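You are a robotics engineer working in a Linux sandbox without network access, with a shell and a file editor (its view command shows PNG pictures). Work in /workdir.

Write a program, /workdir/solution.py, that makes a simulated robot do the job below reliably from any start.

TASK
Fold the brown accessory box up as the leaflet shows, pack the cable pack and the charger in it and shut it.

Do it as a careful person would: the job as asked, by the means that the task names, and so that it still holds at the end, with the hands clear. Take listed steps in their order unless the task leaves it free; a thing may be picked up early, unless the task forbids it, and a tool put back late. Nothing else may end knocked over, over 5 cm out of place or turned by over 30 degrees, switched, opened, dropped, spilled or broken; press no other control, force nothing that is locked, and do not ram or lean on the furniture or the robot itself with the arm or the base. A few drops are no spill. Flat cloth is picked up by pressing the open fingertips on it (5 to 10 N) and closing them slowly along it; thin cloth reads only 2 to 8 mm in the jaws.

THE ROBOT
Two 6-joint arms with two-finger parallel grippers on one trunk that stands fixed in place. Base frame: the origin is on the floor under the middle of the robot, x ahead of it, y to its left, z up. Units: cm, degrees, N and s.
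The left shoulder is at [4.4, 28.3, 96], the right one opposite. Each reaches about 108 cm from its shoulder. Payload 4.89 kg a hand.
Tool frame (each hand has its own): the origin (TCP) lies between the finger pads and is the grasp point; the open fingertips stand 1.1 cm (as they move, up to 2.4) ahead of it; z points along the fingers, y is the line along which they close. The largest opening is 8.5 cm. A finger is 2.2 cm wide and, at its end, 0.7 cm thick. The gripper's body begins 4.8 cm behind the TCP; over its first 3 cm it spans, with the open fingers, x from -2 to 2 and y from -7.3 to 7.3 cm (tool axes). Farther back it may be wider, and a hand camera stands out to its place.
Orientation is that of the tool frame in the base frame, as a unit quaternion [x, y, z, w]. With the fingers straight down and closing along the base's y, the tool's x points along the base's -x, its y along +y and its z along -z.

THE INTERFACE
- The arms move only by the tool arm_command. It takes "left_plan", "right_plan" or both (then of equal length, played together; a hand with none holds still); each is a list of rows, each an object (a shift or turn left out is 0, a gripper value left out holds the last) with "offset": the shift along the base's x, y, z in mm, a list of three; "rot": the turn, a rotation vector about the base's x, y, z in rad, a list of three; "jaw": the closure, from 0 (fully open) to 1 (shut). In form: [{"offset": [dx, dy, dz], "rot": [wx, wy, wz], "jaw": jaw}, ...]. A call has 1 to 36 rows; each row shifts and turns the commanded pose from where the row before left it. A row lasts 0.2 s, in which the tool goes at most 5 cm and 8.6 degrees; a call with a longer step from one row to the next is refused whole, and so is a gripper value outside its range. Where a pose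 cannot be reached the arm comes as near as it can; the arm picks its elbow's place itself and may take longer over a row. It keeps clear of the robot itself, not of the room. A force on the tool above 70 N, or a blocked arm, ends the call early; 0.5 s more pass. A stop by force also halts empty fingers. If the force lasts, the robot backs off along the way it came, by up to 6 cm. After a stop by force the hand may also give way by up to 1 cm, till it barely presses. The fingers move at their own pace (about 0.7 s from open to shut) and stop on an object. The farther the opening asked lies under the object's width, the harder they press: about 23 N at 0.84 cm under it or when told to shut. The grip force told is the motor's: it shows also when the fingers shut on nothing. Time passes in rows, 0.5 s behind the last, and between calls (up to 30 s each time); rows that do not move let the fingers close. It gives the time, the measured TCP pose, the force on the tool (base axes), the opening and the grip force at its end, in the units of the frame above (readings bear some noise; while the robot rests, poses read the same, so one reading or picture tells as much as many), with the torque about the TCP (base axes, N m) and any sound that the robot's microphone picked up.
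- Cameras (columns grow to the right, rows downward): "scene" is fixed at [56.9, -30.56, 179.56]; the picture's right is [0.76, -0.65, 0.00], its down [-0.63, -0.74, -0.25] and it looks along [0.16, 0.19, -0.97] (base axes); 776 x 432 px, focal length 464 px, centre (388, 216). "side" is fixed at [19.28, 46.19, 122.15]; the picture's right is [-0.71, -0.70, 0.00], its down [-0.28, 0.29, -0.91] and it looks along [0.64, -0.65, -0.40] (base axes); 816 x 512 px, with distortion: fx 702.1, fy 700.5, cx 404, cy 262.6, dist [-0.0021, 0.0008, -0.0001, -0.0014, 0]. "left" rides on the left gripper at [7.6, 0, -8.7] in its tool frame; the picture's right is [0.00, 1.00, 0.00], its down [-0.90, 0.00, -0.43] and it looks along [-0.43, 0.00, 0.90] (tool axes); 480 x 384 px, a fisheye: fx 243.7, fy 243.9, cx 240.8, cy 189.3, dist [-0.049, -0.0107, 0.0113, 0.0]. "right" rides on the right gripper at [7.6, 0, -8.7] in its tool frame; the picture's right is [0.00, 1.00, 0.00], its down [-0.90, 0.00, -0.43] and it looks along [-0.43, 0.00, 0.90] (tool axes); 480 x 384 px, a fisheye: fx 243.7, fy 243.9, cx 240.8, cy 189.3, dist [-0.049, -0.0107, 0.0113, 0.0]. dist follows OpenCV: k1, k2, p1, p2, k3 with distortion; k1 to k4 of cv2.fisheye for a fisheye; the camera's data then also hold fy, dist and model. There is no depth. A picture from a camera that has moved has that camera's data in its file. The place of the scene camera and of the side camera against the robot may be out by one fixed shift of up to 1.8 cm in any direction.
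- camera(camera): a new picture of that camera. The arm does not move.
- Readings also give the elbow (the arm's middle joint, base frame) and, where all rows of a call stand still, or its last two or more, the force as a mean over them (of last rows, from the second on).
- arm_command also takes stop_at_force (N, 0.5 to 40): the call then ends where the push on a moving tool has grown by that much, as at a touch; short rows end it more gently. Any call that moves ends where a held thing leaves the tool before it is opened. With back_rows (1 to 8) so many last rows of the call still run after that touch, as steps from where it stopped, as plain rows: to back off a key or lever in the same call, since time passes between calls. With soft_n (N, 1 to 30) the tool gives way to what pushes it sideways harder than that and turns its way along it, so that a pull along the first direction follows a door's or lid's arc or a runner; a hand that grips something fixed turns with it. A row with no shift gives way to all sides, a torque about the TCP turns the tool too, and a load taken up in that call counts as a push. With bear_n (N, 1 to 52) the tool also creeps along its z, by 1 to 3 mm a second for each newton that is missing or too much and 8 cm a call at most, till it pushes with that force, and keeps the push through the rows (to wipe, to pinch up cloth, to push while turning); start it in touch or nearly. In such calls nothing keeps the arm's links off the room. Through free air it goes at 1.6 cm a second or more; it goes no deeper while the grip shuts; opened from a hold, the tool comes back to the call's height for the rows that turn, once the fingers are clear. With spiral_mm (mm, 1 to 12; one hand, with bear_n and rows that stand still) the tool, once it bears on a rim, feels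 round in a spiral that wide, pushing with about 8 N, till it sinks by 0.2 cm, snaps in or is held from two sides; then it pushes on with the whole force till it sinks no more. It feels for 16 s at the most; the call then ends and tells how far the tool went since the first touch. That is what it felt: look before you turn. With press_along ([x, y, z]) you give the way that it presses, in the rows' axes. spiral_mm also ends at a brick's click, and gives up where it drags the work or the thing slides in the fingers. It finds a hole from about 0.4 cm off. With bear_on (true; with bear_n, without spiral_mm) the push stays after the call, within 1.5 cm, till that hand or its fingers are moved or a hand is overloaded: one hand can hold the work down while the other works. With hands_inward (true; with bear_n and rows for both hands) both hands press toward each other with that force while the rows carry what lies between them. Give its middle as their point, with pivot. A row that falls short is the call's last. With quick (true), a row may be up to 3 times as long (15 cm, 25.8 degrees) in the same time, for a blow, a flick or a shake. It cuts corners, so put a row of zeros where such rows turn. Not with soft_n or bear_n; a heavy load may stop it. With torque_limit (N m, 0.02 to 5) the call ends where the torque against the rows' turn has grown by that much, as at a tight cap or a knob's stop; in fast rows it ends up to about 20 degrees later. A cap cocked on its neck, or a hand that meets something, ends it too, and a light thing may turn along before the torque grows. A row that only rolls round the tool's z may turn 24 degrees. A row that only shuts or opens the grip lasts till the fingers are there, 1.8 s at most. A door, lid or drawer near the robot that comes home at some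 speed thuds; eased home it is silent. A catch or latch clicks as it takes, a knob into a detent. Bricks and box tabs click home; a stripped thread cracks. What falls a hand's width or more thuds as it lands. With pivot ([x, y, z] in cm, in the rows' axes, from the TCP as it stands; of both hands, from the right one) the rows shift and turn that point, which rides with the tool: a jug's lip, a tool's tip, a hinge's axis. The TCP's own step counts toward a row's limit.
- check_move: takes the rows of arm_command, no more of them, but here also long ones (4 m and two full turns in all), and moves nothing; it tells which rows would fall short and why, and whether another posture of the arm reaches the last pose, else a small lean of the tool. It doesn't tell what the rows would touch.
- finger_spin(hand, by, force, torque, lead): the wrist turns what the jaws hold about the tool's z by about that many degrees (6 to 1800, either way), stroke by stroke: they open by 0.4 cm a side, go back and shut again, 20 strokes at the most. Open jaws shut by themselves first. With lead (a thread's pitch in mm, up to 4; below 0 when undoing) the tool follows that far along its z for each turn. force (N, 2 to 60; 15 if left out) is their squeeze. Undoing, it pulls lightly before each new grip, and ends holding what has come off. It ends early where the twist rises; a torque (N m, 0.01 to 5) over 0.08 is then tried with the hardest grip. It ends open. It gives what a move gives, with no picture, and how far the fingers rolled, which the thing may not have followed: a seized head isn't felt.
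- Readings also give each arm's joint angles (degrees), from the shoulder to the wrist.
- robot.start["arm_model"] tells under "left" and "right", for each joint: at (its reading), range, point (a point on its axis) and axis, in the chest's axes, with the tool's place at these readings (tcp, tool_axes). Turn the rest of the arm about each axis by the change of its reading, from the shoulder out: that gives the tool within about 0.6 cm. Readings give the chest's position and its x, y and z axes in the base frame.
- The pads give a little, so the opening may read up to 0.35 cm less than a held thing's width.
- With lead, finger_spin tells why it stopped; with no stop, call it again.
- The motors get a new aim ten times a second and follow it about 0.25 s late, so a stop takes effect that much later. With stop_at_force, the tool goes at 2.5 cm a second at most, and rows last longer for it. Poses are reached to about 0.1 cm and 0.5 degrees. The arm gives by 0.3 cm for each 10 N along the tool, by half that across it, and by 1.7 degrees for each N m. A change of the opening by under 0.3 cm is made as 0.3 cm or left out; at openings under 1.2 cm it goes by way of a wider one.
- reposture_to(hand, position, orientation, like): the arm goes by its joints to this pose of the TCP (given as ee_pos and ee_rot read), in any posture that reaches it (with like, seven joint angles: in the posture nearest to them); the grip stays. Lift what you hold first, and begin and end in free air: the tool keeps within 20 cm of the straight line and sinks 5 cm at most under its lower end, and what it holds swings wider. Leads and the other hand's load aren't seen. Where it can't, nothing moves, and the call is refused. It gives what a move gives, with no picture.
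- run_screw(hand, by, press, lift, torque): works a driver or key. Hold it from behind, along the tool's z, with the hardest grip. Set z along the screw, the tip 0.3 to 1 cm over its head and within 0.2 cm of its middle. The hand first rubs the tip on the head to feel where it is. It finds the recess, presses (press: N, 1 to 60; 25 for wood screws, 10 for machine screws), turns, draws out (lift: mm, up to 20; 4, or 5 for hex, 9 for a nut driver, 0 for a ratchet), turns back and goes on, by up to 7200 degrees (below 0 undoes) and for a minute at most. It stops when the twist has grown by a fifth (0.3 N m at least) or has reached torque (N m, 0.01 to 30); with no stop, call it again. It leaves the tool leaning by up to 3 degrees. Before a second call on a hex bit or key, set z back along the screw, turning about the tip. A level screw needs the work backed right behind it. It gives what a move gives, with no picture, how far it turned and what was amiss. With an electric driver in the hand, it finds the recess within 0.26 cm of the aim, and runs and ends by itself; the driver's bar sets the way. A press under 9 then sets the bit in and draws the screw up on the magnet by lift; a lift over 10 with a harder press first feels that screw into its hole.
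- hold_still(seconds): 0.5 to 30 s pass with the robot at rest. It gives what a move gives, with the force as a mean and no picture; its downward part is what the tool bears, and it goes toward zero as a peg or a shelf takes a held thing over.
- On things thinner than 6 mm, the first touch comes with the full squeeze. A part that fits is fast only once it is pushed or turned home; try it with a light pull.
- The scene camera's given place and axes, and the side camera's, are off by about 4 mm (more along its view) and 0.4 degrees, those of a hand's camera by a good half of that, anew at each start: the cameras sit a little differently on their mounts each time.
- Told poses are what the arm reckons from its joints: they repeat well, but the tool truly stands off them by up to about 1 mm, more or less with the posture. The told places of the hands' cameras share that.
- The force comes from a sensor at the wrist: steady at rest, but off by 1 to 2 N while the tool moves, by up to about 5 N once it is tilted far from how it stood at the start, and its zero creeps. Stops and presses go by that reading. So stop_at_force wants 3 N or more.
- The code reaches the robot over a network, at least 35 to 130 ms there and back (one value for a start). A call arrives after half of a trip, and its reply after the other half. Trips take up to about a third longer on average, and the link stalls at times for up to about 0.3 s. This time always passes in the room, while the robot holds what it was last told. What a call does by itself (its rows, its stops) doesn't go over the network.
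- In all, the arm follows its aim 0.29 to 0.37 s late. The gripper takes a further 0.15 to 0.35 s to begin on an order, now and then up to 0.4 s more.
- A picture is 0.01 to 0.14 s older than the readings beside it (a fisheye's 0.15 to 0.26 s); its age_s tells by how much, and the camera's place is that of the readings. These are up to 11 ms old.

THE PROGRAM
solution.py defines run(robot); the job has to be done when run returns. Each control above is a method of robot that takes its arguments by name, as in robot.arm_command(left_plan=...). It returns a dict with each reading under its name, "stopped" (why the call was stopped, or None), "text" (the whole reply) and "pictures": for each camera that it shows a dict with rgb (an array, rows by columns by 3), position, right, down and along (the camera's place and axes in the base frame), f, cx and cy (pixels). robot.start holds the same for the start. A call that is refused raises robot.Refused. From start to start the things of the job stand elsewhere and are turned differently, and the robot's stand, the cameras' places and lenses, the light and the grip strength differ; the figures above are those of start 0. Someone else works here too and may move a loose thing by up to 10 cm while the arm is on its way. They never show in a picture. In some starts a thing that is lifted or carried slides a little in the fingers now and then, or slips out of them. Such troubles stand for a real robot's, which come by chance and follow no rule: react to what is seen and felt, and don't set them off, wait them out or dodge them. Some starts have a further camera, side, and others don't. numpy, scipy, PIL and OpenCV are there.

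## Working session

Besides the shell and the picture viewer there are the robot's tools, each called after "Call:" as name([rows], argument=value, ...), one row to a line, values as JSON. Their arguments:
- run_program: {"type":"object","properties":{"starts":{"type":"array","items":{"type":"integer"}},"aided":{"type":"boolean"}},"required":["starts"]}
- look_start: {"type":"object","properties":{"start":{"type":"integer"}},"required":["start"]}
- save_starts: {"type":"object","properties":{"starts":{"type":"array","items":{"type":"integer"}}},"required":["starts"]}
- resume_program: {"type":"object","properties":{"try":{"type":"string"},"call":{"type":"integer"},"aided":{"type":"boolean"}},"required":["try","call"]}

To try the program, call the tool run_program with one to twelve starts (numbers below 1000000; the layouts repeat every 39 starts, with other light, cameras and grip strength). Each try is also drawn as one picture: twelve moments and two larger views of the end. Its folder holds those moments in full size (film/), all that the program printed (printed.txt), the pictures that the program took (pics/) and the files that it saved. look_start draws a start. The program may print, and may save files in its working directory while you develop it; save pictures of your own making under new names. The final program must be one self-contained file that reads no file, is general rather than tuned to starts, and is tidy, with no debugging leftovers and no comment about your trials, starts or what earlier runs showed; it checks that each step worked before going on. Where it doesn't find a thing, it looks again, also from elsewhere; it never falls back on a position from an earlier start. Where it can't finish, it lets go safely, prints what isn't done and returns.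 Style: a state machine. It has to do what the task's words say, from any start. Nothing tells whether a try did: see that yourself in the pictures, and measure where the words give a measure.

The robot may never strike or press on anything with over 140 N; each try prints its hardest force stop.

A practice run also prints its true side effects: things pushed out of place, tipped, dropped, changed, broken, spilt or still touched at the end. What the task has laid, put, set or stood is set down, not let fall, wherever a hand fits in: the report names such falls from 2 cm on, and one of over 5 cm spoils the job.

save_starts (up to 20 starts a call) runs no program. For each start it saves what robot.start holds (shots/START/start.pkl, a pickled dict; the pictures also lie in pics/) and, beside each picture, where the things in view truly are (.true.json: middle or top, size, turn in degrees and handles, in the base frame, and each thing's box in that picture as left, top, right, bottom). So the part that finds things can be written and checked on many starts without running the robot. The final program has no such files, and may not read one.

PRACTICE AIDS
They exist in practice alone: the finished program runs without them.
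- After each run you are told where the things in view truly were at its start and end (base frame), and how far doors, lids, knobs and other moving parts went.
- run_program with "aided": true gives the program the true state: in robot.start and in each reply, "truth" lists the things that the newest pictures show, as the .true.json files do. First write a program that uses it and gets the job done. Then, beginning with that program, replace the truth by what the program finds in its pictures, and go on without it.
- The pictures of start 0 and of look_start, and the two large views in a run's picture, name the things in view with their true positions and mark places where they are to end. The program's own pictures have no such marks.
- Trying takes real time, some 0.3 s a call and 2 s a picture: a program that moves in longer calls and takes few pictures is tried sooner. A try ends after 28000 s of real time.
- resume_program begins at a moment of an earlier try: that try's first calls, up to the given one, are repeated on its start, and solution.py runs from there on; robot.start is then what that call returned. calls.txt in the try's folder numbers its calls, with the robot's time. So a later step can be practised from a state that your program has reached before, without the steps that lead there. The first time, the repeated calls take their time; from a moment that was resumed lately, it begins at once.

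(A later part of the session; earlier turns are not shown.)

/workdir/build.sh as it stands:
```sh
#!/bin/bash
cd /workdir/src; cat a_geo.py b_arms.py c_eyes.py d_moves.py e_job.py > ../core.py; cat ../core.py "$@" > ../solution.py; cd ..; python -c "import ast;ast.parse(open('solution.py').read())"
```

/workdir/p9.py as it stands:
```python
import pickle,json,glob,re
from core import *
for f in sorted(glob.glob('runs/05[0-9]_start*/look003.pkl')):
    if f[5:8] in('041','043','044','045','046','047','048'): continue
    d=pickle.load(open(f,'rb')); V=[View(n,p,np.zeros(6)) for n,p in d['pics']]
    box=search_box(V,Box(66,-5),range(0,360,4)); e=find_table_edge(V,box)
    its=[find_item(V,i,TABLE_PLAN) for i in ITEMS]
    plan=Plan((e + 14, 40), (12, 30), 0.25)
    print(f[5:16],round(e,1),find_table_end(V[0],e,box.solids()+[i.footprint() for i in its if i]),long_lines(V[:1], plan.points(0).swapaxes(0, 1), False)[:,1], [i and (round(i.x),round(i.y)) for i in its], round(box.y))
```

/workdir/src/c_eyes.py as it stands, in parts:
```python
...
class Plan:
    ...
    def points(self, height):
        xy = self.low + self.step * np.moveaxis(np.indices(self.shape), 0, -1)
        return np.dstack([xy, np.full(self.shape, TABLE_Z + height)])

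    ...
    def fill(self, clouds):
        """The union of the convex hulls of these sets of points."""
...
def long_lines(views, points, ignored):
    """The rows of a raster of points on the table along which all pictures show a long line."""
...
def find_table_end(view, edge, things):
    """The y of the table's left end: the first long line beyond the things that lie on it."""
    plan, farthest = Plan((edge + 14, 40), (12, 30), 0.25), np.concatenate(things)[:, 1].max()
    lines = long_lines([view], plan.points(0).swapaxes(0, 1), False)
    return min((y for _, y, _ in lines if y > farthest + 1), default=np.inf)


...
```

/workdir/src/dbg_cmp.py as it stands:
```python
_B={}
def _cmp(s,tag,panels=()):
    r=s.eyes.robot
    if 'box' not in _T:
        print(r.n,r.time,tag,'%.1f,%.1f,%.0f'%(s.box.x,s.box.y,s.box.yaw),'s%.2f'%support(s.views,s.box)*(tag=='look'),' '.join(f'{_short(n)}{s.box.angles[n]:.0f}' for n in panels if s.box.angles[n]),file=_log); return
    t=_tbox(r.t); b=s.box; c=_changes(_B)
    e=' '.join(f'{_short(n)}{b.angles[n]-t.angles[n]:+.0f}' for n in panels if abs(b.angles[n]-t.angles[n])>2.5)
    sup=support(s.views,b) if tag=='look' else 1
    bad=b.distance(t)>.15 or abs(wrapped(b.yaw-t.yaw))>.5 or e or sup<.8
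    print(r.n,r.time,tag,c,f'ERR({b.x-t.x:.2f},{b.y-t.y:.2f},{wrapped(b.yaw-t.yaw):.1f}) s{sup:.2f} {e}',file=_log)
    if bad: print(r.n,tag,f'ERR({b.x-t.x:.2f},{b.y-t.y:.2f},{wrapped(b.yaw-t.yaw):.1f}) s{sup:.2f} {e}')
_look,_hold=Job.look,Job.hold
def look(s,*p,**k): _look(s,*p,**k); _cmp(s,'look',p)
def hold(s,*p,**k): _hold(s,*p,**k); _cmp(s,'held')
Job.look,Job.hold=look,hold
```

View /tmp/m.png

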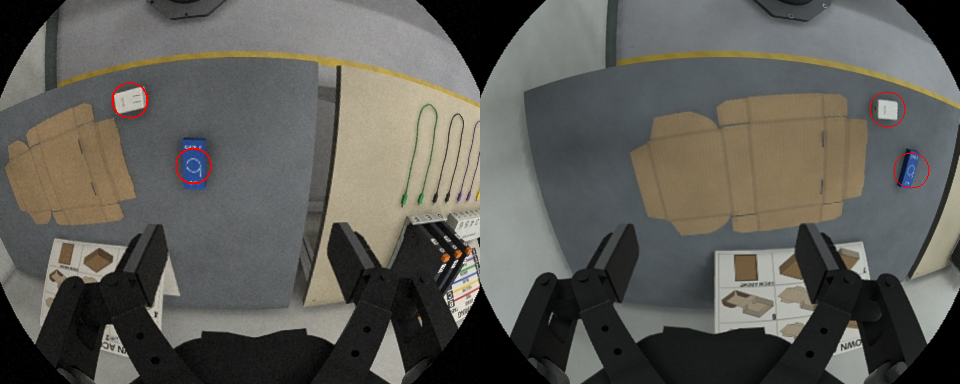

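```bash
cd /workdir && python - <<'E'
p='src/c_eyes.py'; s=open(p).read()
s=s.replace('''    lines = long_lines([view], plan.points(0).swapaxes(0, 1), False)
    return min((y for _, y, _ in lines if y > farthest + 1), default=np.inf)''','''    covered = ndimage.binary_dilation(plan.fill(things), iterations=14)
    lines = long_lines([view], plan.points(0).swapaxes(0, 1), covered.T)
    return min((y for _, y, _ in lines if y > farthest + 3), default=np.inf)''')
open(p,'w').write(s)
E
./build.sh dbg_truth.py dbg_cmp.py; sed -i "s#runs/05\[0-9\]_start#runs/0[45][0-9]_start#; s#,long_lines(V.*#,end='; ')#" p9.py; OMP_NUM_THREADS=1 python p9.py
```

```text
040_start0/ 63.8 39.5; 040_start2/ 58.5 39.75; 042_start42 63.2 34.5; 042_start44 39.6 35.0; 042_start64 63.8 44.75; 042_start69 57.8 50.0; 042_start73 63.0 50.0; 049_start79 52.0 45.25; 049_start81 63.5 34.75; 049_start82 63.8 49.75; 049_start84 48.8 34.75; 049_start85 58.8 45.0; 049_start86 63.0 34.75; 050_start11 52.2 44.75; 050_start12 48.5 35.0; 050_start87 58.5 40.0; 050_start88 48.5 49.5; 050_start89 53.5 40.25; 050_start90 58.2 50.0; 050_start92 58.2 40.0; 050_start93 58.5 34.75; 051_start10 53.2 54.75; 051_start10 54.0 55.0; 051_start16 48.5 35.25; 051_start94 63.5 40.0; 051_start95 48.8 44.5; 051_start96 56.0 44.5; 051_start98 53.5 40.0; 051_start99 53.5 39.5; 
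```

Call:
run_program(starts=[137,102,104,105,106,107,109,110])

```text
start 137: the program ran to its end; ended at 805 s after 326 calls; force stops 0; side effects: none; picture: runs/052_start137/film.png
truly, at the start (base frame, cm): brown accessory box middle [75.8, -19.9, 74.1], turned -172.0 degrees; cable pack middle [74.7, 15.4, 75.0], turned 87.0 degrees; brown accessory box inside top [75.8, -20.1, 74.3], turned -172.0 degrees; charger middle [60.5, 2.7, 75.1], turned 5.0 degrees; brown accessory box right back ear middle [64.6, -32.3, 74.1], turned to 0.0 degrees (shut 90.0, open 0.0); brown accessory box right side middle [63.1, -21.6, 74.1], turned to 0.0 degrees (shut 90.0, open 0.0); brown accessory box right lid wing middle [67.0, -42.8, 74.1], turned to 0.0 degrees (shut 90.0, open 0.0); brown accessory box back wall middle [77.3, -30.7, 74.1], turned to -0.0 degrees (shut 90.0, open 0.0); brown accessory box lid middle [78.6, -40.9, 74.1], turned to 0.0 degrees (shut 90.0, open 0.0); brown accessory box right front ear middle [61.7, -11.0, 74.1], turned to -0.0 degrees (shut 90.0, open 0.0); brown accessory box lid flap middle [79.9, -50.6, 74.1], turned to 0.0 degrees (shut 90.0, open 0.0); brown accessory box front wall middle [74.4, -9.2, 74.1], turned to -0.0 degrees (shut 90.0, open 0.0); brown accessory box wall top middle [74.0, -6.2, 74.1], turned to -0.0 degrees (shut 90.0, open 0.0); brown accessory box left back ear middle [89.9, -28.9, 74.1], turned to 0.0 degrees (shut 90.0, open 0.0); brown accessory box left lid wing middle [90.3, -39.7, 74.1], turned to 0.0 degrees (shut 90.0, open 0.0); brown accessory box inner wall middle [73.6, -3.3, 74.1], turned to -0.0 degrees (shut 90.0, open 0.0)
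truly, at the end (base frame, cm): brown accessory box middle [64.3, -6.7, 74.1], turned -180.0 degrees; cable pack middle [61.7, -7.0, 75.3], turned 0.0 degrees; brown accessory box inside top [64.3, -6.8, 74.3], turned -180.0 degrees; charger middle [68.8, -6.8, 75.4], turned 90.0 degrees; brown accessory box wall top middle [64.3, 1.2, 79.5], turned to 86.0 degrees (shut 90.0, open 0.0); brown accessory box lid middle [64.3, -7.4, 79.3], turned to 93.2 degrees (shut 90.0, open 0.0); brown accessory box back wall middle [64.3, -14.9, 76.8], turned to 87.7 degrees (shut 90.0, open 0.0); brown accessory box lid flap middle [64.3, 0.3, 77.0], turned to 86.6 degrees (shut 90.0, open 0.0); brown accessory box front wall middle [64.3, 1.5, 76.8], turned to 89.5 degrees (shut 90.0, open 0.0); brown accessory box inner wall middle [64.3, 0.8, 76.9], turned to 93.2 degrees (shut 90.0, open 0.0); brown accessory box left back ear middle [71.5, -14.5, 76.8], turned to 89.5 degrees (shut 90.0, open 0.0); brown accessory box left front ear middle [71.5, 1.2, 76.8], turned to 89.6 degrees (shut 90.0, open 0.0); brown accessory box right back ear middle [57.1, -14.5, 76.8], turned to 89.5 degrees (shut 90.0, open 0.0); brown accessory box right front ear middle [57.0, 1.1, 76.8], turned to 89.6 degrees (shut 90.0, open 0.0); brown accessory box left lid wing middle [73.7, -7.1, 77.3], turned to 97.1 degrees (shut 90.0, open 0.0); brown accessory box left side middle [74.4, -6.7, 76.8], turned to 90.0 degrees (shut 90.0, open 0.0)
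truly, parts that move: brown accessory box right back ear turns from 90 (shut) to 0 (open) degrees: 0 at the start, -69.7 to 145.5 on the way, 89.5 at the end; brown accessory box right side turns from 90 (shut) to 0 (open) degrees: 0 at the start, 0 to 158.2 on the way, 89.8 at the end; brown accessory box right lid wing turns from 90 (shut) to 0 (open) degrees: 0 at the start, 0 to 166.1 on the way, 97.7 at the end; brown accessory box back wall turns from 90 (shut) to 0 (open) degrees: -0 at the start, -0.2 to 90.5 on the way, 87.7 at the end; brown accessory box lid turns from 90 (shut) to 0 (open) degrees: 0 at the start, -0.1 to 93.2 on the way, 93.2 at the end; brown accessory box right front ear turns from 90 (shut) to 0 (open) degrees: -0 at the start, -69.7 to 143 on the way, 89.6 at the end; brown accessory box lid flap turns from 90 (shut) to 0 (open) degrees: 0 at the start, 0 to 117.4 on the way, 86.6 at the end; brown accessory box front wall turns from 90 (shut) to 0 (open) degrees: -0 at the start, -0 to 90.4 on the way, 89.5 at the end

start 102: the program ran to its end; ended at 720 s after 298 calls; force stops 0; side effects: none; picture: runs/052_start102/film.png
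truly, at the start (base frame, cm): brown accessory box middle [72.8, -2.7, 74.1], turned -161.0 degrees; cable pack middle [81.8, 29.5, 75.0], turned -45.0 degrees; brown accessory box inside top [72.8, -2.9, 74.3], turned -161.0 degrees; charger middle [69.3, 24.7, 75.1], turned 141.0 degrees; brown accessory box right side middle [60.7, -7.0, 74.1], turned to 0.0 degrees (shut 90.0, open 0.0); brown accessory box right back ear middle [64.3, -17.1, 74.1], turned to 0.0 degrees (shut 90.0, open 0.0); brown accessory box right front ear middle [57.1, 3.1, 74.1], turned to -0.0 degrees (shut 90.0, open 0.0); brown accessory box inner wall middle [67.2, 13.1, 74.1], turned to -0.0 degrees (shut 90.0, open 0.0); brown accessory box back wall middle [76.4, -12.9, 74.1], turned to -0.0 degrees (shut 90.0, open 0.0); brown accessory box right lid wing middle [68.8, -26.9, 74.1], turned to 0.0 degrees (shut 90.0, open 0.0); brown accessory box wall top middle [68.2, 10.3, 74.1], turned to -0.0 degrees (shut 90.0, open 0.0); brown accessory box front wall middle [69.2, 7.5, 74.1], turned to -0.0 degrees (shut 90.0, open 0.0); brown accessory box lid middle [79.8, -22.7, 74.1], turned to 0.0 degrees (shut 90.0, open 0.0); brown accessory box left front ear middle [81.3, 11.7, 74.1], turned to -0.0 degrees (shut 90.0, open 0.0); brown accessory box left side middle [84.9, 1.5, 74.1], turned to 0.0 degrees (shut 90.0, open 0.0); brown accessory box left back ear middle [88.4, -8.6, 74.1], turned to 0.0 degrees (shut 90.0, open 0.0)
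truly, at the end (base frame, cm): brown accessory box middle [68.8, -6.6, 74.1], turned -179.0 degrees; cable pack middle [66.1, -6.9, 75.3], turned -180.0 degrees; brown accessory box inside top [68.8, -6.8, 74.3], turned -179.0 degrees; charger middle [73.2, -6.8, 75.4], turned 90.0 degrees; brown accessory box wall top middle [68.7, 1.2, 79.4], turned to 91.0 degrees (shut 90.0, open 0.0); brown accessory box lid flap middle [68.7, 0.4, 77.1], turned to 86.1 degrees (shut 90.0, open 0.0); brown accessory box front wall middle [68.7, 1.5, 76.8], turned to 89.5 degrees (shut 90.0, open 0.0); brown accessory box inner wall middle [68.7, 0.9, 76.8], turned to 89.2 degrees (shut 90.0, open 0.0); brown accessory box lid middle [68.8, -7.4, 79.4], turned to 92.7 degrees (shut 90.0, open 0.0); brown accessory box back wall middle [68.9, -14.9, 76.8], turned to 87.7 degrees (shut 90.0, open 0.0); brown accessory box left front ear middle [76.0, 1.3, 76.8], turned to 89.6 degrees (shut 90.0, open 0.0); brown accessory box left back ear middle [76.1, -14.4, 76.8], turned to 89.5 degrees (shut 90.0, open 0.0); brown accessory box right front ear middle [61.5, 1.1, 76.8], turned to 89.6 degrees (shut 90.0, open 0.0); brown accessory box right back ear middle [61.7, -14.6, 76.8], turned to 89.5 degrees (shut 90.0, open 0.0); brown accessory box left lid wing middle [78.3, -6.9, 77.4], turned to 94.8 degrees (shut 90.0, open 0.0); brown accessory box left side middle [79.0, -6.5, 76.8], turned to 89.4 degrees (shut 90.0, open 0.0)
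truly, parts that move: brown accessory box right side turns from 90 (shut) to 0 (open) degrees: 0 at the start, 0 to 156.1 on the way, 89.5 at the end; brown accessory box right back ear turns from 90 (shut) to 0 (open) degrees: 0 at the start, -62.8 to 144.8 on the way, 89.5 at the end; brown accessory box right front ear turns from 90 (shut) to 0 (open) degrees: -0 at the start, -62.8 to 144.9 on the way, 89.6 at the end; brown accessory box inner wall turns from 90 (shut) to 0 (open) degrees: -0 at the start, -0 to 109.1 on the way, 89.2 at the end; brown accessory box back wall turns from 90 (shut) to 0 (open) degrees: -0 at the start, -0.3 to 90.5 on the way, 87.7 at the end; brown accessory box right lid wing turns from 90 (shut) to 0 (open) degrees: 0 at the start, 0 to 165.2 on the way, 96.3 at the end; brown accessory box wall top turns from 90 (shut) to 0 (open) degrees: -0 at the start, -0 to 98.2 on the way, 91 at the end; brown accessory box front wall turns from 90 (shut) to 0 (open) degrees: -0 at the start, -0 to 90.4 on the way, 89.5 at the end

start 104: the program ran to its end; ended at 654 s after 267 calls; force stops 0; side effects: none; picture: runs/052_start104/film.png
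truly, at the start (base frame, cm): brown accessory box middle [76.2, -5.2, 74.1], turned -161.0 degrees; cable pack middle [76.9, 31.5, 75.0], turned 8.0 degrees; brown accessory box inside top [76.2, -5.3, 74.3], turned -161.0 degrees; charger middle [65.5, 19.6, 75.1], turned -138.0 degrees; brown accessory box right back ear middle [67.7, -19.6, 74.1], turned to 0.0 degrees (shut 90.0, open 0.0); brown accessory box right side middle [64.1, -9.5, 74.1], turned to 0.0 degrees (shut 90.0, open 0.0); brown accessory box right lid wing middle [72.2, -29.3, 74.1], turned to 0.0 degrees (shut 90.0, open 0.0); brown accessory box right front ear middle [60.5, 0.7, 74.1], turned to -0.0 degrees (shut 90.0, open 0.0); brown accessory box back wall middle [79.8, -15.4, 74.1], turned to -0.0 degrees (shut 90.0, open 0.0); brown accessory box inner wall middle [70.6, 10.6, 74.1], turned to -0.0 degrees (shut 90.0, open 0.0); brown accessory box lid middle [83.2, -25.1, 74.1], turned to 0.0 degrees (shut 90.0, open 0.0); brown accessory box wall top middle [71.6, 7.8, 74.1], turned to -0.0 degrees (shut 90.0, open 0.0); brown accessory box front wall middle [72.6, 5.0, 74.1], turned to -0.0 degrees (shut 90.0, open 0.0)
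truly, at the end (base frame, cm): brown accessory box middle [69.1, -6.6, 74.1], turned -179.0 degrees; cable pack middle [66.6, -6.9, 75.3], turned 0.0 degrees; brown accessory box inside top [69.1, -6.8, 74.3], turned -179.0 degrees; charger middle [73.6, -6.7, 75.4], turned -89.0 degrees; brown accessory box wall top middle [69.0, 1.3, 79.5], turned to 88.9 degrees (shut 90.0, open 0.0); brown accessory box lid middle [69.1, -7.3, 79.4], turned to 92.4 degrees (shut 90.0, open 0.0); brown accessory box lid flap middle [69.0, 0.4, 77.2], turned to 87.4 degrees (shut 90.0, open 0.0); brown accessory box front wall middle [69.0, 1.6, 76.8], turned to 89.5 degrees (shut 90.0, open 0.0); brown accessory box back wall middle [69.2, -14.9, 76.8], turned to 87.6 degrees (shut 90.0, open 0.0); brown accessory box inner wall middle [69.0, 0.9, 76.9], turned to 90.3 degrees (shut 90.0, open 0.0); brown accessory box left front ear middle [76.3, 1.3, 76.8], turned to 89.6 degrees (shut 90.0, open 0.0); brown accessory box left back ear middle [76.4, -14.4, 76.8], turned to 89.5 degrees (shut 90.0, open 0.0); brown accessory box right back ear middle [62.0, -14.5, 76.8], turned to 89.5 degrees (shut 90.0, open 0.0); brown accessory box right front ear middle [61.8, 1.2, 76.8], turned to 89.6 degrees (shut 90.0, open 0.0); brown accessory box left lid wing middle [78.7, -6.9, 77.4], turned to 94.5 degrees (shut 90.0, open 0.0); brown accessory box left side middle [79.3, -6.5, 76.8], turned to 89.6 degrees (shut 90.0, open 0.0)
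truly, parts that move: brown accessory box right back ear turns from 90 (shut) to 0 (open) degrees: 0 at the start, -67 to 144.9 on the way, 89.5 at the end; brown accessory box right side turns from 90 (shut) to 0 (open) degrees: 0 at the start, 0 to 157.4 on the way, 89.5 at the end; brown accessory box right lid wing turns from 90 (shut) to 0 (open) degrees: 0 at the start, 0 to 162.6 on the way, 94.8 at the end; brown accessory box right front ear turns from 90 (shut) to 0 (open) degrees: -0 at the start, -67 to 144.3 on the way, 89.6 at the end; brown accessory box back wall turns from 90 (shut) to 0 (open) degrees: -0 at the start, -0.2 to 90.5 on the way, 87.6 at the end; brown accessory box inner wall turns from 90 (shut) to 0 (open) degrees: -0 at the start, -0 to 108.8 on the way, 90.3 at the end; brown accessory box lid turns from 90 (shut) to 0 (open) degrees: 0 at the start, -0.1 to 92.4 on the way, 92.4 at the end; brown accessory box wall top turns from 90 (shut) to 0 (open) degrees: -0 at the start, -0 to 98.1 on the way, 88.9 at the end

start 105: the program ran to its end; ended at 670 s after 281 calls; force stops 0; side effects: none; picture: runs/052_start105/film.png
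truly, at the start (base frame, cm): brown accessory box middle [80.5, -21.0, 74.1], turned -176.0 degrees; cable pack middle [98.6, 12.5, 75.0], turned -124.0 degrees; brown accessory box inside top [80.5, -21.2, 74.3], turned -176.0 degrees; charger middle [76.8, 5.3, 75.1], turned -82.0 degrees; brown accessory box right side middle [67.7, -21.8, 74.1], turned to 0.0 degrees (shut 90.0, open 0.0); brown accessory box right back ear middle [68.4, -32.5, 74.1], turned to 0.0 degrees (shut 90.0, open 0.0); brown accessory box right front ear middle [67.1, -11.0, 74.1], turned to -0.0 degrees (shut 90.0, open 0.0); brown accessory box right lid wing middle [70.1, -43.1, 74.1], turned to 0.0 degrees (shut 90.0, open 0.0)
truly, at the end (base frame, cm): brown accessory box middle [74.2, -6.5, 74.1], turned -180.0 degrees; cable pack middle [71.6, -6.9, 75.3], turned 180.0 degrees; brown accessory box inside top [74.2, -6.7, 74.3], turned -180.0 degrees; charger middle [78.7, -6.7, 75.4], turned -90.0 degrees; brown accessory box wall top middle [74.2, 1.3, 79.5], turned to 89.6 degrees (shut 90.0, open 0.0); brown accessory box lid middle [74.2, -7.2, 79.4], turned to 92.9 degrees (shut 90.0, open 0.0); brown accessory box lid flap middle [74.2, 0.5, 77.1], turned to 86.9 degrees (shut 90.0, open 0.0); brown accessory box front wall middle [74.2, 1.7, 76.8], turned to 89.5 degrees (shut 90.0, open 0.0); brown accessory box inner wall middle [74.2, 0.9, 76.8], turned to 89.6 degrees (shut 90.0, open 0.0); brown accessory box back wall middle [74.2, -14.8, 76.8], turned to 87.7 degrees (shut 90.0, open 0.0); brown accessory box left front ear middle [81.4, 1.3, 76.8], turned to 89.6 degrees (shut 90.0, open 0.0); brown accessory box left back ear middle [81.4, -14.4, 76.8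], turned to 89.5 degrees (shut 90.0, open 0.0); brown accessory box right front ear middle [67.0, 1.3, 76.8], turned to 89.6 degrees (shut 90.0, open 0.0); brown accessory box right back ear middle [67.0, -14.4, 76.8], turned to 89.5 degrees (shut 90.0, open 0.0); brown accessory box left lid wing middle [83.7, -6.9, 77.3], turned to 94.5 degrees (shut 90.0, open 0.0); brown accessory box left side middle [84.4, -6.5, 76.8], turned to 89.8 degrees (shut 90.0, open 0.0)
truly, parts that move: brown accessory box right side turns from 90 (shut) to 0 (open) degrees: 0 at the start, 0 to 157.7 on the way, 89.9 at the end; brown accessory box right back ear turns from 90 (shut) to 0 (open) degrees: 0 at the start, -68 to 145.8 on the way, 89.5 at the end; brown accessory box right front ear turns from 90 (shut) to 0 (open) degrees: -0 at the start, -68.1 to 144.7 on the way, 89.6 at the end; brown accessory box right lid wing turns from 90 (shut) to 0 (open) degrees: 0 at the start, 0 to 165.5 on the way, 97.1 at the end; brown accessory box back wall turns from 90 (shut) to 0 (open) degrees: -0 at the start, -0.5 to 90.5 on the way, 87.7 at the end; brown accessory box lid turns from 90 (shut) to 0 (open) degrees: 0 at the start, -0.1 to 92.9 on the way, 92.9 at the end; brown accessory box lid flap turns from 90 (shut) to 0 (open) degrees: 0 at the start, 0 to 115.9 on the way, 86.9 at the end; brown accessory box front wall turns from 90 (shut) to 0 (open) degrees: -0 at the start, -0 to 90.5 on the way, 89.5 at the end

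start 106: the program ran to its end; ended at 663 s after 283 calls; force stops 0; side effects: none; picture: runs/052_start106/film.png
truly, at the start (base frame, cm): brown accessory box middle [70.2, -13.5, 74.1], turned 173.0 degrees; cable pack middle [79.3, 17.3, 75.0], turned 7.0 degrees; brown accessory box inside top [70.1, -13.7, 74.3], turned 173.0 degrees; charger middle [67.8, 16.2, 75.1], turned -33.0 degrees; brown accessory box right lid wing middle [55.8, -33.3, 74.1], turned to 0.0 degrees (shut 90.0, open 0.0); brown accessory box lid middle [67.5, -34.5, 74.1], turned to 0.0 degrees (shut 90.0, open 0.0); brown accessory box back wall middle [68.8, -24.2, 74.1], turned to -0.0 degrees (shut 90.0, open 0.0); brown accessory box right back ear middle [56.1, -22.5, 74.1], turned to 0.0 degrees (shut 90.0, open 0.0); brown accessory box lid flap middle [66.2, -44.2, 74.1], turned to 0.0 degrees (shut 90.0, open 0.0); brown accessory box left lid wing middle [79.1, -36.3, 74.1], turned to 0.0 degrees (shut 90.0, open 0.0); brown accessory box right side middle [57.4, -11.9, 74.1], turned to 0.0 degrees (shut 90.0, open 0.0); brown accessory box left back ear middle [81.5, -25.8, 74.1], turned to 0.0 degrees (shut 90.0, open 0.0); brown accessory box inner wall middle [72.3, 3.1, 74.1], turned to -0.0 degrees (shut 90.0, open 0.0); brown accessory box right front ear middle [58.8, -1.2, 74.1], turned to -0.0 degrees (shut 90.0, open 0.0); brown accessory box left side middle [82.9, -15.1, 74.1], turned to 0.0 degrees (shut 90.0, open 0.0); brown accessory box wall top middle [71.9, 0.2, 74.1], turned to -0.0 degrees (shut 90.0, open 0.0)
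truly, at the end (base frame, cm): brown accessory box middle [64.1, -6.6, 74.1], turned -180.0 degrees; cable pack middle [61.5, -6.9, 75.3], turned 0.0 degrees; brown accessory box inside top [64.1, -6.8, 74.3], turned -180.0 degrees; charger middle [68.6, -6.8, 75.4], turned -91.0 degrees; brown accessory box wall top middle [64.1, 1.2, 79.5], turned to 89.4 degrees (shut 90.0, open 0.0); brown accessory box lid middle [64.1, -7.3, 79.4], turned to 92.6 degrees (shut 90.0, open 0.0); brown accessory box lid flap middle [64.1, 0.4, 77.2], turned to 87.1 degrees (shut 90.0, open 0.0); brown accessory box back wall middle [64.1, -14.9, 76.8], turned to 87.6 degrees (shut 90.0, open 0.0); brown accessory box front wall middle [64.1, 1.6, 76.8], turned to 89.5 degrees (shut 90.0, open 0.0); brown accessory box inner wall middle [64.1, 0.8, 76.9], turned to 89.9 degrees (shut 90.0, open 0.0); brown accessory box left front ear middle [71.3, 1.2, 76.8], turned to 89.6 degrees (shut 90.0, open 0.0); brown accessory box left back ear middle [71.3, -14.5, 76.8], turned to 89.5 degrees (shut 90.0, open 0.0); brown accessory box right back ear middle [56.9, -14.5, 76.8], turned to 89.5 degrees (shut 90.0, open 0.0); brown accessory box right front ear middle [56.9, 1.2, 76.8], turned to 89.6 degrees (shut 90.0, open 0.0); brown accessory box left lid wing middle [73.6, -7.0, 77.4], turned to 96.5 degrees (shut 90.0, open 0.0); brown accessory box left side middle [74.3, -6.6, 76.8], turned to 89.4 degrees (shut 90.0, open 0.0)
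truly, parts that move: brown accessory box right lid wing turns from 90 (shut) to 0 (open) degrees: 0 at the start, 0 to 165.3 on the way, 96.5 at the end; brown accessory box lid turns from 90 (shut) to 0 (open) degrees: 0 at the start, 0 to 92.6 on the way, 92.6 at the end; brown accessory box back wall turns from 90 (shut) to 0 (open) degrees: -0 at the start, -0 to 90.5 on the way, 87.6 at the end; brown accessory box right back ear turns from 90 (shut) to 0 (open) degrees: 0 at the start, -68.6 to 145.4 on the way, 89.5 at the end; brown accessory box lid flap turns from 90 (shut) to 0 (open) degrees: 0 at the start, 0 to 115.6 on the way, 87.1 at the end; brown accessory box left lid wing turns from 90 (shut) to 0 (open) degrees: 0 at the start, 0 to 165.9 on the way, 96.5 at the end; brown accessory box right side turns from 90 (shut) to 0 (open) degrees: 0 at the start, 0 to 157.9 on the way, 89.7 at the end; brown accessory box left back ear turns from 90 (shut) to 0 (open) degrees: 0 at the start, -66.5 to 144.7 on the way, 89.5 at the end

start 107: the program ran to its end; ended at 659 s after 272 calls; force stops 0; side effects: none; picture: runs/052_start107/film.png
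truly, at the start (base frame, cm): brown accessory box middle [78.1, -12.2, 74.1], turned 166.0 degrees; cable pack middle [95.2, 13.2, 75.0], turned -35.0 degrees; brown accessory box inside top [78.1, -12.3, 74.3], turned 166.0 degrees; charger middle [76.6, 24.7, 75.1], turned 120.0 degrees; brown accessory box right back ear middle [63.1, -19.6, 74.1], turned to 0.0 degrees (shut 90.0, open 0.0); brown accessory box right lid wing middle [61.6, -30.2, 74.1], turned to 0.0 degrees (shut 90.0, open 0.0); brown accessory box right side middle [65.6, -9.1, 74.1], turned to 0.0 degrees (shut 90.0, open 0.0); brown accessory box back wall middle [75.5, -22.7, 74.1], turned to -0.0 degrees (shut 90.0, open 0.0); brown accessory box lid middle [73.1, -32.7, 74.1], turned to 0.0 degrees (shut 90.0, open 0.0); brown accessory box right front ear middle [68.2, 1.3, 74.1], turned to -0.0 degrees (shut 90.0, open 0.0); brown accessory box lid flap middle [70.8, -42.3, 74.1], turned to 0.0 degrees (shut 90.0, open 0.0); brown accessory box front wall middle [80.7, -1.6, 74.1], turned to -0.0 degrees (shut 90.0, open 0.0); brown accessory box left lid wing middle [84.4, -35.8, 74.1], turned to 0.0 degrees (shut 90.0, open 0.0); brown accessory box left back ear middle [88.0, -25.6, 74.1], turned to 0.0 degrees (shut 90.0, open 0.0)
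truly, at the end (base frame, cm): brown accessory box middle [69.1, -6.7, 74.1], turned 180.0 degrees; cable pack middle [66.5, -7.0, 75.3], turned 180.0 degrees; brown accessory box inside top [69.1, -6.9, 74.3], turned 180.0 degrees; charger middle [73.3, -6.9, 75.4], turned 89.0 degrees; brown accessory box wall top middle [69.1, 1.2, 79.5], turned to 89.9 degrees (shut 90.0, open 0.0); brown accessory box lid middle [69.1, -7.4, 79.4], turned to 92.7 degrees (shut 90.0, open 0.0); brown accessory box lid flap middle [69.1, 0.3, 77.1], turned to 87.0 degrees (shut 90.0, open 0.0); brown accessory box back wall middle [69.1, -15.0, 76.8], turned to 87.6 degrees (shut 90.0, open 0.0); brown accessory box front wall middle [69.1, 1.5, 76.8], turned to 89.5 degrees (shut 90.0, open 0.0); brown accessory box inner wall middle [69.1, 0.8, 76.8], turned to 89.3 degrees (shut 90.0, open 0.0); brown accessory box left front ear middle [76.4, 1.1, 76.8], turned to 89.6 degrees (shut 90.0, open 0.0); brown accessory box left back ear middle [76.3, -14.6, 76.8], turned to 89.5 degrees (shut 90.0, open 0.0); brown accessory box right back ear middle [61.9, -14.5, 76.8], turned to 89.5 degrees (shut 90.0, open 0.0); brown accessory box right front ear middle [61.9, 1.2, 76.8], turned to 89.6 degrees (shut 90.0, open 0.0); brown accessory box left lid wing middle [78.7, -7.1, 77.4], turned to 94.0 degrees (shut 90.0, open 0.0); brown accessory box left side middle [79.3, -6.7, 76.8], turned to 89.5 degrees (shut 90.0, open 0.0)
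truly, parts that move: brown accessory box right back ear turns from 90 (shut) to 0 (open) degrees: 0 at the start, -68 to 145.6 on the way, 89.5 at the end; brown accessory box right lid wing turns from 90 (shut) to 0 (open) degrees: 0 at the start, 0 to 160.8 on the way, 93.7 at the end; brown accessory box right side turns from 90 (shut) to 0 (open) degrees: 0 at the start, 0 to 157.7 on the way, 89.9 at the end; brown accessory box back wall turns from 90 (shut) to 0 (open) degrees: -0 at the start, -0 to 90.5 on the way, 87.6 at the end; brown accessory box lid turns from 90 (shut) to 0 (open) degrees: 0 at the start, 0 to 92.7 on the way, 92.7 at the end; brown accessory box right front ear turns from 90 (shut) to 0 (open) degrees: -0 at the start, -68.1 to 145.6 on the way, 89.6 at the end; brown accessory box lid flap turns from 90 (shut) to 0 (open) degrees: 0 at the start, 0 to 116.1 on the way, 87 at the end; brown accessory box front wall turns from 90 (shut) to 0 (open) degrees: -0 at the start, -0 to 90.4 on the way, 89.5 at the end

start 109: the program ran to its end; ended at 730 s after 303 calls; force stops 0; side effects: none; picture: runs/052_start109/film.png
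truly, at the start (base frame, cm): brown accessory box middle [77.2, -5.1, 74.1], turned 155.0 degrees; cable pack middle [83.0, 27.8, 75.0], turned -62.0 degrees; brown accessory box inside top [77.1, -5.3, 74.3], turned 155.0 degrees; charger middle [63.6, 12.5, 75.1], turned -76.0 degrees; brown accessory box right lid wing middle [57.5, -19.6, 74.1], turned to 0.0 degrees (shut 90.0, open 0.0); brown accessory box lid middle [68.3, -24.3, 74.1], turned to 0.0 degrees (shut 90.0, open 0.0); brown accessory box right back ear middle [61.0, -9.5, 74.1], turned to 0.0 degrees (shut 90.0, open 0.0); brown accessory box back wall middle [72.6, -14.9, 74.1], turned to -0.0 degrees (shut 90.0, open 0.0); brown accessory box lid flap middle [64.1, -33.2, 74.1], turned to 0.0 degrees (shut 90.0, open 0.0); brown accessory box right side middle [65.6, 0.3, 74.1], turned to 0.0 degrees (shut 90.0, open 0.0); brown accessory box left lid wing middle [78.7, -29.6, 74.1], turned to 0.0 degrees (shut 90.0, open 0.0); brown accessory box left back ear middle [84.2, -20.3, 74.1], turned to 0.0 degrees (shut 90.0, open 0.0); brown accessory box left side middle [88.8, -10.6, 74.1], turned to 0.0 degrees (shut 90.0, open 0.0); brown accessory box right front ear middle [70.1, 10.0, 74.1], turned to -0.0 degrees (shut 90.0, open 0.0); brown accessory box front wall middle [81.8, 4.7, 74.1], turned to -0.0 degrees (shut 90.0, open 0.0); brown accessory box wall top middle [83.0, 7.4, 74.1], turned to -0.0 degrees (shut 90.0, open 0.0)
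truly, at the end (base frame, cm): brown accessory box middle [66.6, -6.6, 74.1], turned -180.0 degrees; cable pack middle [64.1, -6.8, 75.3], turned -180.0 degrees; brown accessory box inside top [66.6, -6.8, 74.3], turned -180.0 degrees; charger middle [71.2, -6.8, 75.4], turned -90.0 degrees; brown accessory box wall top middle [66.6, 1.2, 79.5], turned to 88.6 degrees (shut 90.0, open 0.0); brown accessory box lid middle [66.6, -7.3, 79.2], turned to 94.4 degrees (shut 90.0, open 0.0); brown accessory box back wall middle [66.6, -14.9, 76.8], turned to 87.8 degrees (shut 90.0, open 0.0); brown accessory box front wall middle [66.6, 1.5, 76.8], turned to 89.5 degrees (shut 90.0, open 0.0); brown accessory box inner wall middle [66.6, 0.8, 76.9], turned to 90.6 degrees (shut 90.0, open 0.0); brown accessory box left back ear middle [73.9, -14.5, 76.8], turned to 89.5 degrees (shut 90.0, open 0.0); brown accessory box lid flap middle [66.6, 0.4, 76.6], turned to 85.4 degrees (shut 90.0, open 0.0); brown accessory box left front ear middle [73.8, 1.2, 76.8], turned to 89.6 degrees (shut 90.0, open 0.0); brown accessory box right back ear middle [59.4, -14.5, 76.8], turned to 89.5 degrees (shut 90.0, open 0.0); brown accessory box right front ear middle [59.4, 1.2, 76.8], turned to 89.6 degrees (shut 90.0, open 0.0); brown accessory box left lid wing middle [76.0, -7.1, 77.1], turned to 97.6 degrees (shut 90.0, open 0.0); brown accessory box left side middle [76.8, -6.6, 76.8], turned to 89.8 degrees (shut 90.0, open 0.0)
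truly, parts that move: brown accessory box right lid wing turns from 90 (shut) to 0 (open) degrees: 0 at the start, 0 to 165.7 on the way, 97.5 at the end; brown accessory box lid turns from 90 (shut) to 0 (open) degrees: 0 at the start, 0 to 94.4 on the way, 94.4 at the end; brown accessory box right back ear turns from 90 (shut) to 0 (open) degrees: 0 at the start, -68 to 145.4 on the way, 89.5 at the end; brown accessory box back wall turns from 90 (shut) to 0 (open) degrees: -0 at the start, -0 to 90.5 on the way, 87.8 at the end; brown accessory box lid flap turns from 90 (shut) to 0 (open) degrees: 0 at the start, 0 to 115.8 on the way, 85.4 at the end; brown accessory box right side turns from 90 (shut) to 0 (open) degrees: 0 at the start, 0 to 157.7 on the way, 89.6 at the end; brown accessory box left lid wing turns from 90 (shut) to 0 (open) degrees: 0 at the start, 0 to 166.3 on the way, 97.6 at the end; brown accessory box left back ear turns from 90 (shut) to 0 (open) degrees: 0 at the start, -64.4 to 146.2 on the way, 89.5 at the end

start 110: the program ran to its end; ended at 624 s after 269 calls; force stops 0; side effects: none; picture: runs/052_start110/film.png
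truly, at the start (base frame, cm): brown accessory box middle [72.2, -2.2, 74.1], turned -173.0 degrees; cable pack middle [65.1, 30.9, 75.0], turned 96.0 degrees; brown accessory box inside top [72.2, -2.3, 74.3], turned -173.0 degrees; charger middle [81.3, 21.9, 75.1], turned -127.0 degrees; brown accessory box right back ear middle [60.8, -14.4, 74.1], turned to 0.0 degrees (shut 90.0, open 0.0); brown accessory box right side middle [59.5, -3.7, 74.1], turned to 0.0 degrees (shut 90.0, open 0.0); brown accessory box right lid wing middle [63.2, -24.9, 74.1], turned to 0.0 degrees (shut 90.0, open 0.0); brown accessory box right front ear middle [58.2, 6.9, 74.1], turned to -0.0 degrees (shut 90.0, open 0.0); brown accessory box back wall middle [73.5, -12.9, 74.1], turned to -0.0 degrees (shut 90.0, open 0.0); brown accessory box inner wall middle [70.1, 14.5, 74.1], turned to -0.0 degrees (shut 90.0, open 0.0); brown accessory box wall top middle [70.5, 11.6, 74.1], turned to -0.0 degrees (shut 90.0, open 0.0); brown accessory box lid middle [74.8, -23.1, 74.1], turned to 0.0 degrees (shut 90.0, open 0.0); brown accessory box front wall middle [70.8, 8.6, 74.1], turned to -0.0 degrees (shut 90.0, open 0.0); brown accessory box lid flap middle [76.0, -32.9, 74.1], turned to 0.0 degrees (shut 90.0, open 0.0); brown accessory box left back ear middle [86.2, -11.3, 74.1], turned to 0.0 degrees (shut 90.0, open 0.0); brown accessory box left side middle [84.9, -0.6, 74.1], turned to 0.0 degrees (shut 90.0, open 0.0)
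truly, at the end (base frame, cm): brown accessory box middle [64.4, -6.7, 74.1], turned -180.0 degrees; cable pack middle [61.8, -7.0, 75.3], turned 0.0 degrees; brown accessory box inside top [64.4, -6.9, 74.3], turned -180.0 degrees; charger middle [68.9, -6.8, 75.4], turned -90.0 degrees; brown accessory box wall top middle [64.4, 1.1, 79.5], turned to 87.5 degrees (shut 90.0, open 0.0); brown accessory box lid middle [64.4, -7.5, 79.4], turned to 92.4 degrees (shut 90.0, open 0.0); brown accessory box lid flap middle [64.4, 0.3, 77.2], turned to 87.3 degrees (shut 90.0, open 0.0); brown accessory box front wall middle [64.4, 1.4, 76.8], turned to 89.5 degrees (shut 90.0, open 0.0); brown accessory box inner wall middle [64.4, 0.7, 76.9], turned to 91.7 degrees (shut 90.0, open 0.0); brown accessory box back wall middle [64.5, -15.0, 76.8], turned to 87.6 degrees (shut 90.0, open 0.0); brown accessory box left front ear middle [71.6, 1.1, 76.8], turned to 89.6 degrees (shut 90.0, open 0.0); brown accessory box left back ear middle [71.7, -14.6, 76.8], turned to 89.5 degrees (shut 90.0, open 0.0); brown accessory box right front ear middle [57.2, 1.1, 76.8], turned to 89.6 degrees (shut 90.0, open 0.0); brown accessory box right back ear middle [57.2, -14.6, 76.8], turned to 89.5 degrees (shut 90.0, open 0.0); brown accessory box left lid wing middle [74.0, -7.1, 77.4], turned to 94.7 degrees (shut 90.0, open 0.0); brown accessory box left side middle [74.6, -6.7, 76.8], turned to 89.6 degrees (shut 90.0, open 0.0)
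truly, parts that move: brown accessory box right back ear turns from 90 (shut) to 0 (open) degrees: 0 at the start, -69 to 145.4 on the way, 89.5 at the end; brown accessory box right side turns from 90 (shut) to 0 (open) degrees: 0 at the start, 0 to 158 on the way, 89.8 at the end; brown accessory box right lid wing turns from 90 (shut) to 0 (open) degrees: 0 at the start, 0 to 165.9 on the way, 96.6 at the end; brown accessory box right front ear turns from 90 (shut) to 0 (open) degrees: -0 at the start, -69.1 to 143.6 on the way, 89.6 at the end; brown accessory box back wall turns from 90 (shut) to 0 (open) degrees: -0 at the start, -0 to 90.5 on the way, 87.6 at the end; brown accessory box inner wall turns from 90 (shut) to 0 (open) degrees: -0 at the start, -0 to 109 on the way, 91.7 at the end; brown accessory box wall top turns from 90 (shut) to 0 (open) degrees: -0 at the start, -0 to 98.1 on the way, 87.5 at the end; brown accessory box lid turns from 90 (shut) to 0 (open) degrees: 0 at the start, -0.1 to 92.4 on the way, 92.4 at the end
```

```bash
cd /workdir && cat build.sh; cat src/build.sh 2>/dev/null; ls src; ls runs | tail -20; wc -l src/*.py
```

```text
#!/bin/bash
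cd /workdir/src; cat a_geo.py b_arms.py c_eyes.py d_moves.py e_job.py > ../core.py; cat ../core.py "$@" > ../solution.py; cd ..; python -c "import ast;ast.parse(open('solution.py').read())"
a_geo.py
b_arms.py
c_eyes.py
d_moves.py
dbg_cmp.py
dbg_drop.py
dbg_fake.py
dbg_resume.py
dbg_state.py
dbg_truth.py
e_job.py
050_start89
050_start90
050_start92
050_start93
051_start100
051_start101
051_start162
051_start94
051_start95
051_start96
051_start98
051_start99
052_start102
052_start104
052_start105
052_start106
052_start107
052_start109
052_start110
052_start137
  188 src/a_geo.py
  234 src/b_arms.py
  313 src/c_eyes.py
  259 src/d_moves.py
   15 src/dbg_cmp.py
   21 src/dbg_drop.py
   10 src/dbg_fake.py
   14 src/dbg_resume.py
    2 src/dbg_state.py
   58 src/dbg_truth.py
  460 src/e_job.py
 1574 total
```

```bash
cd /workdir && cat runs/052_start137/printed.txt | head -100; grep -n "STATE\|state" runs/052_start137/log.txt | head -80
```

```text
(no output)
```

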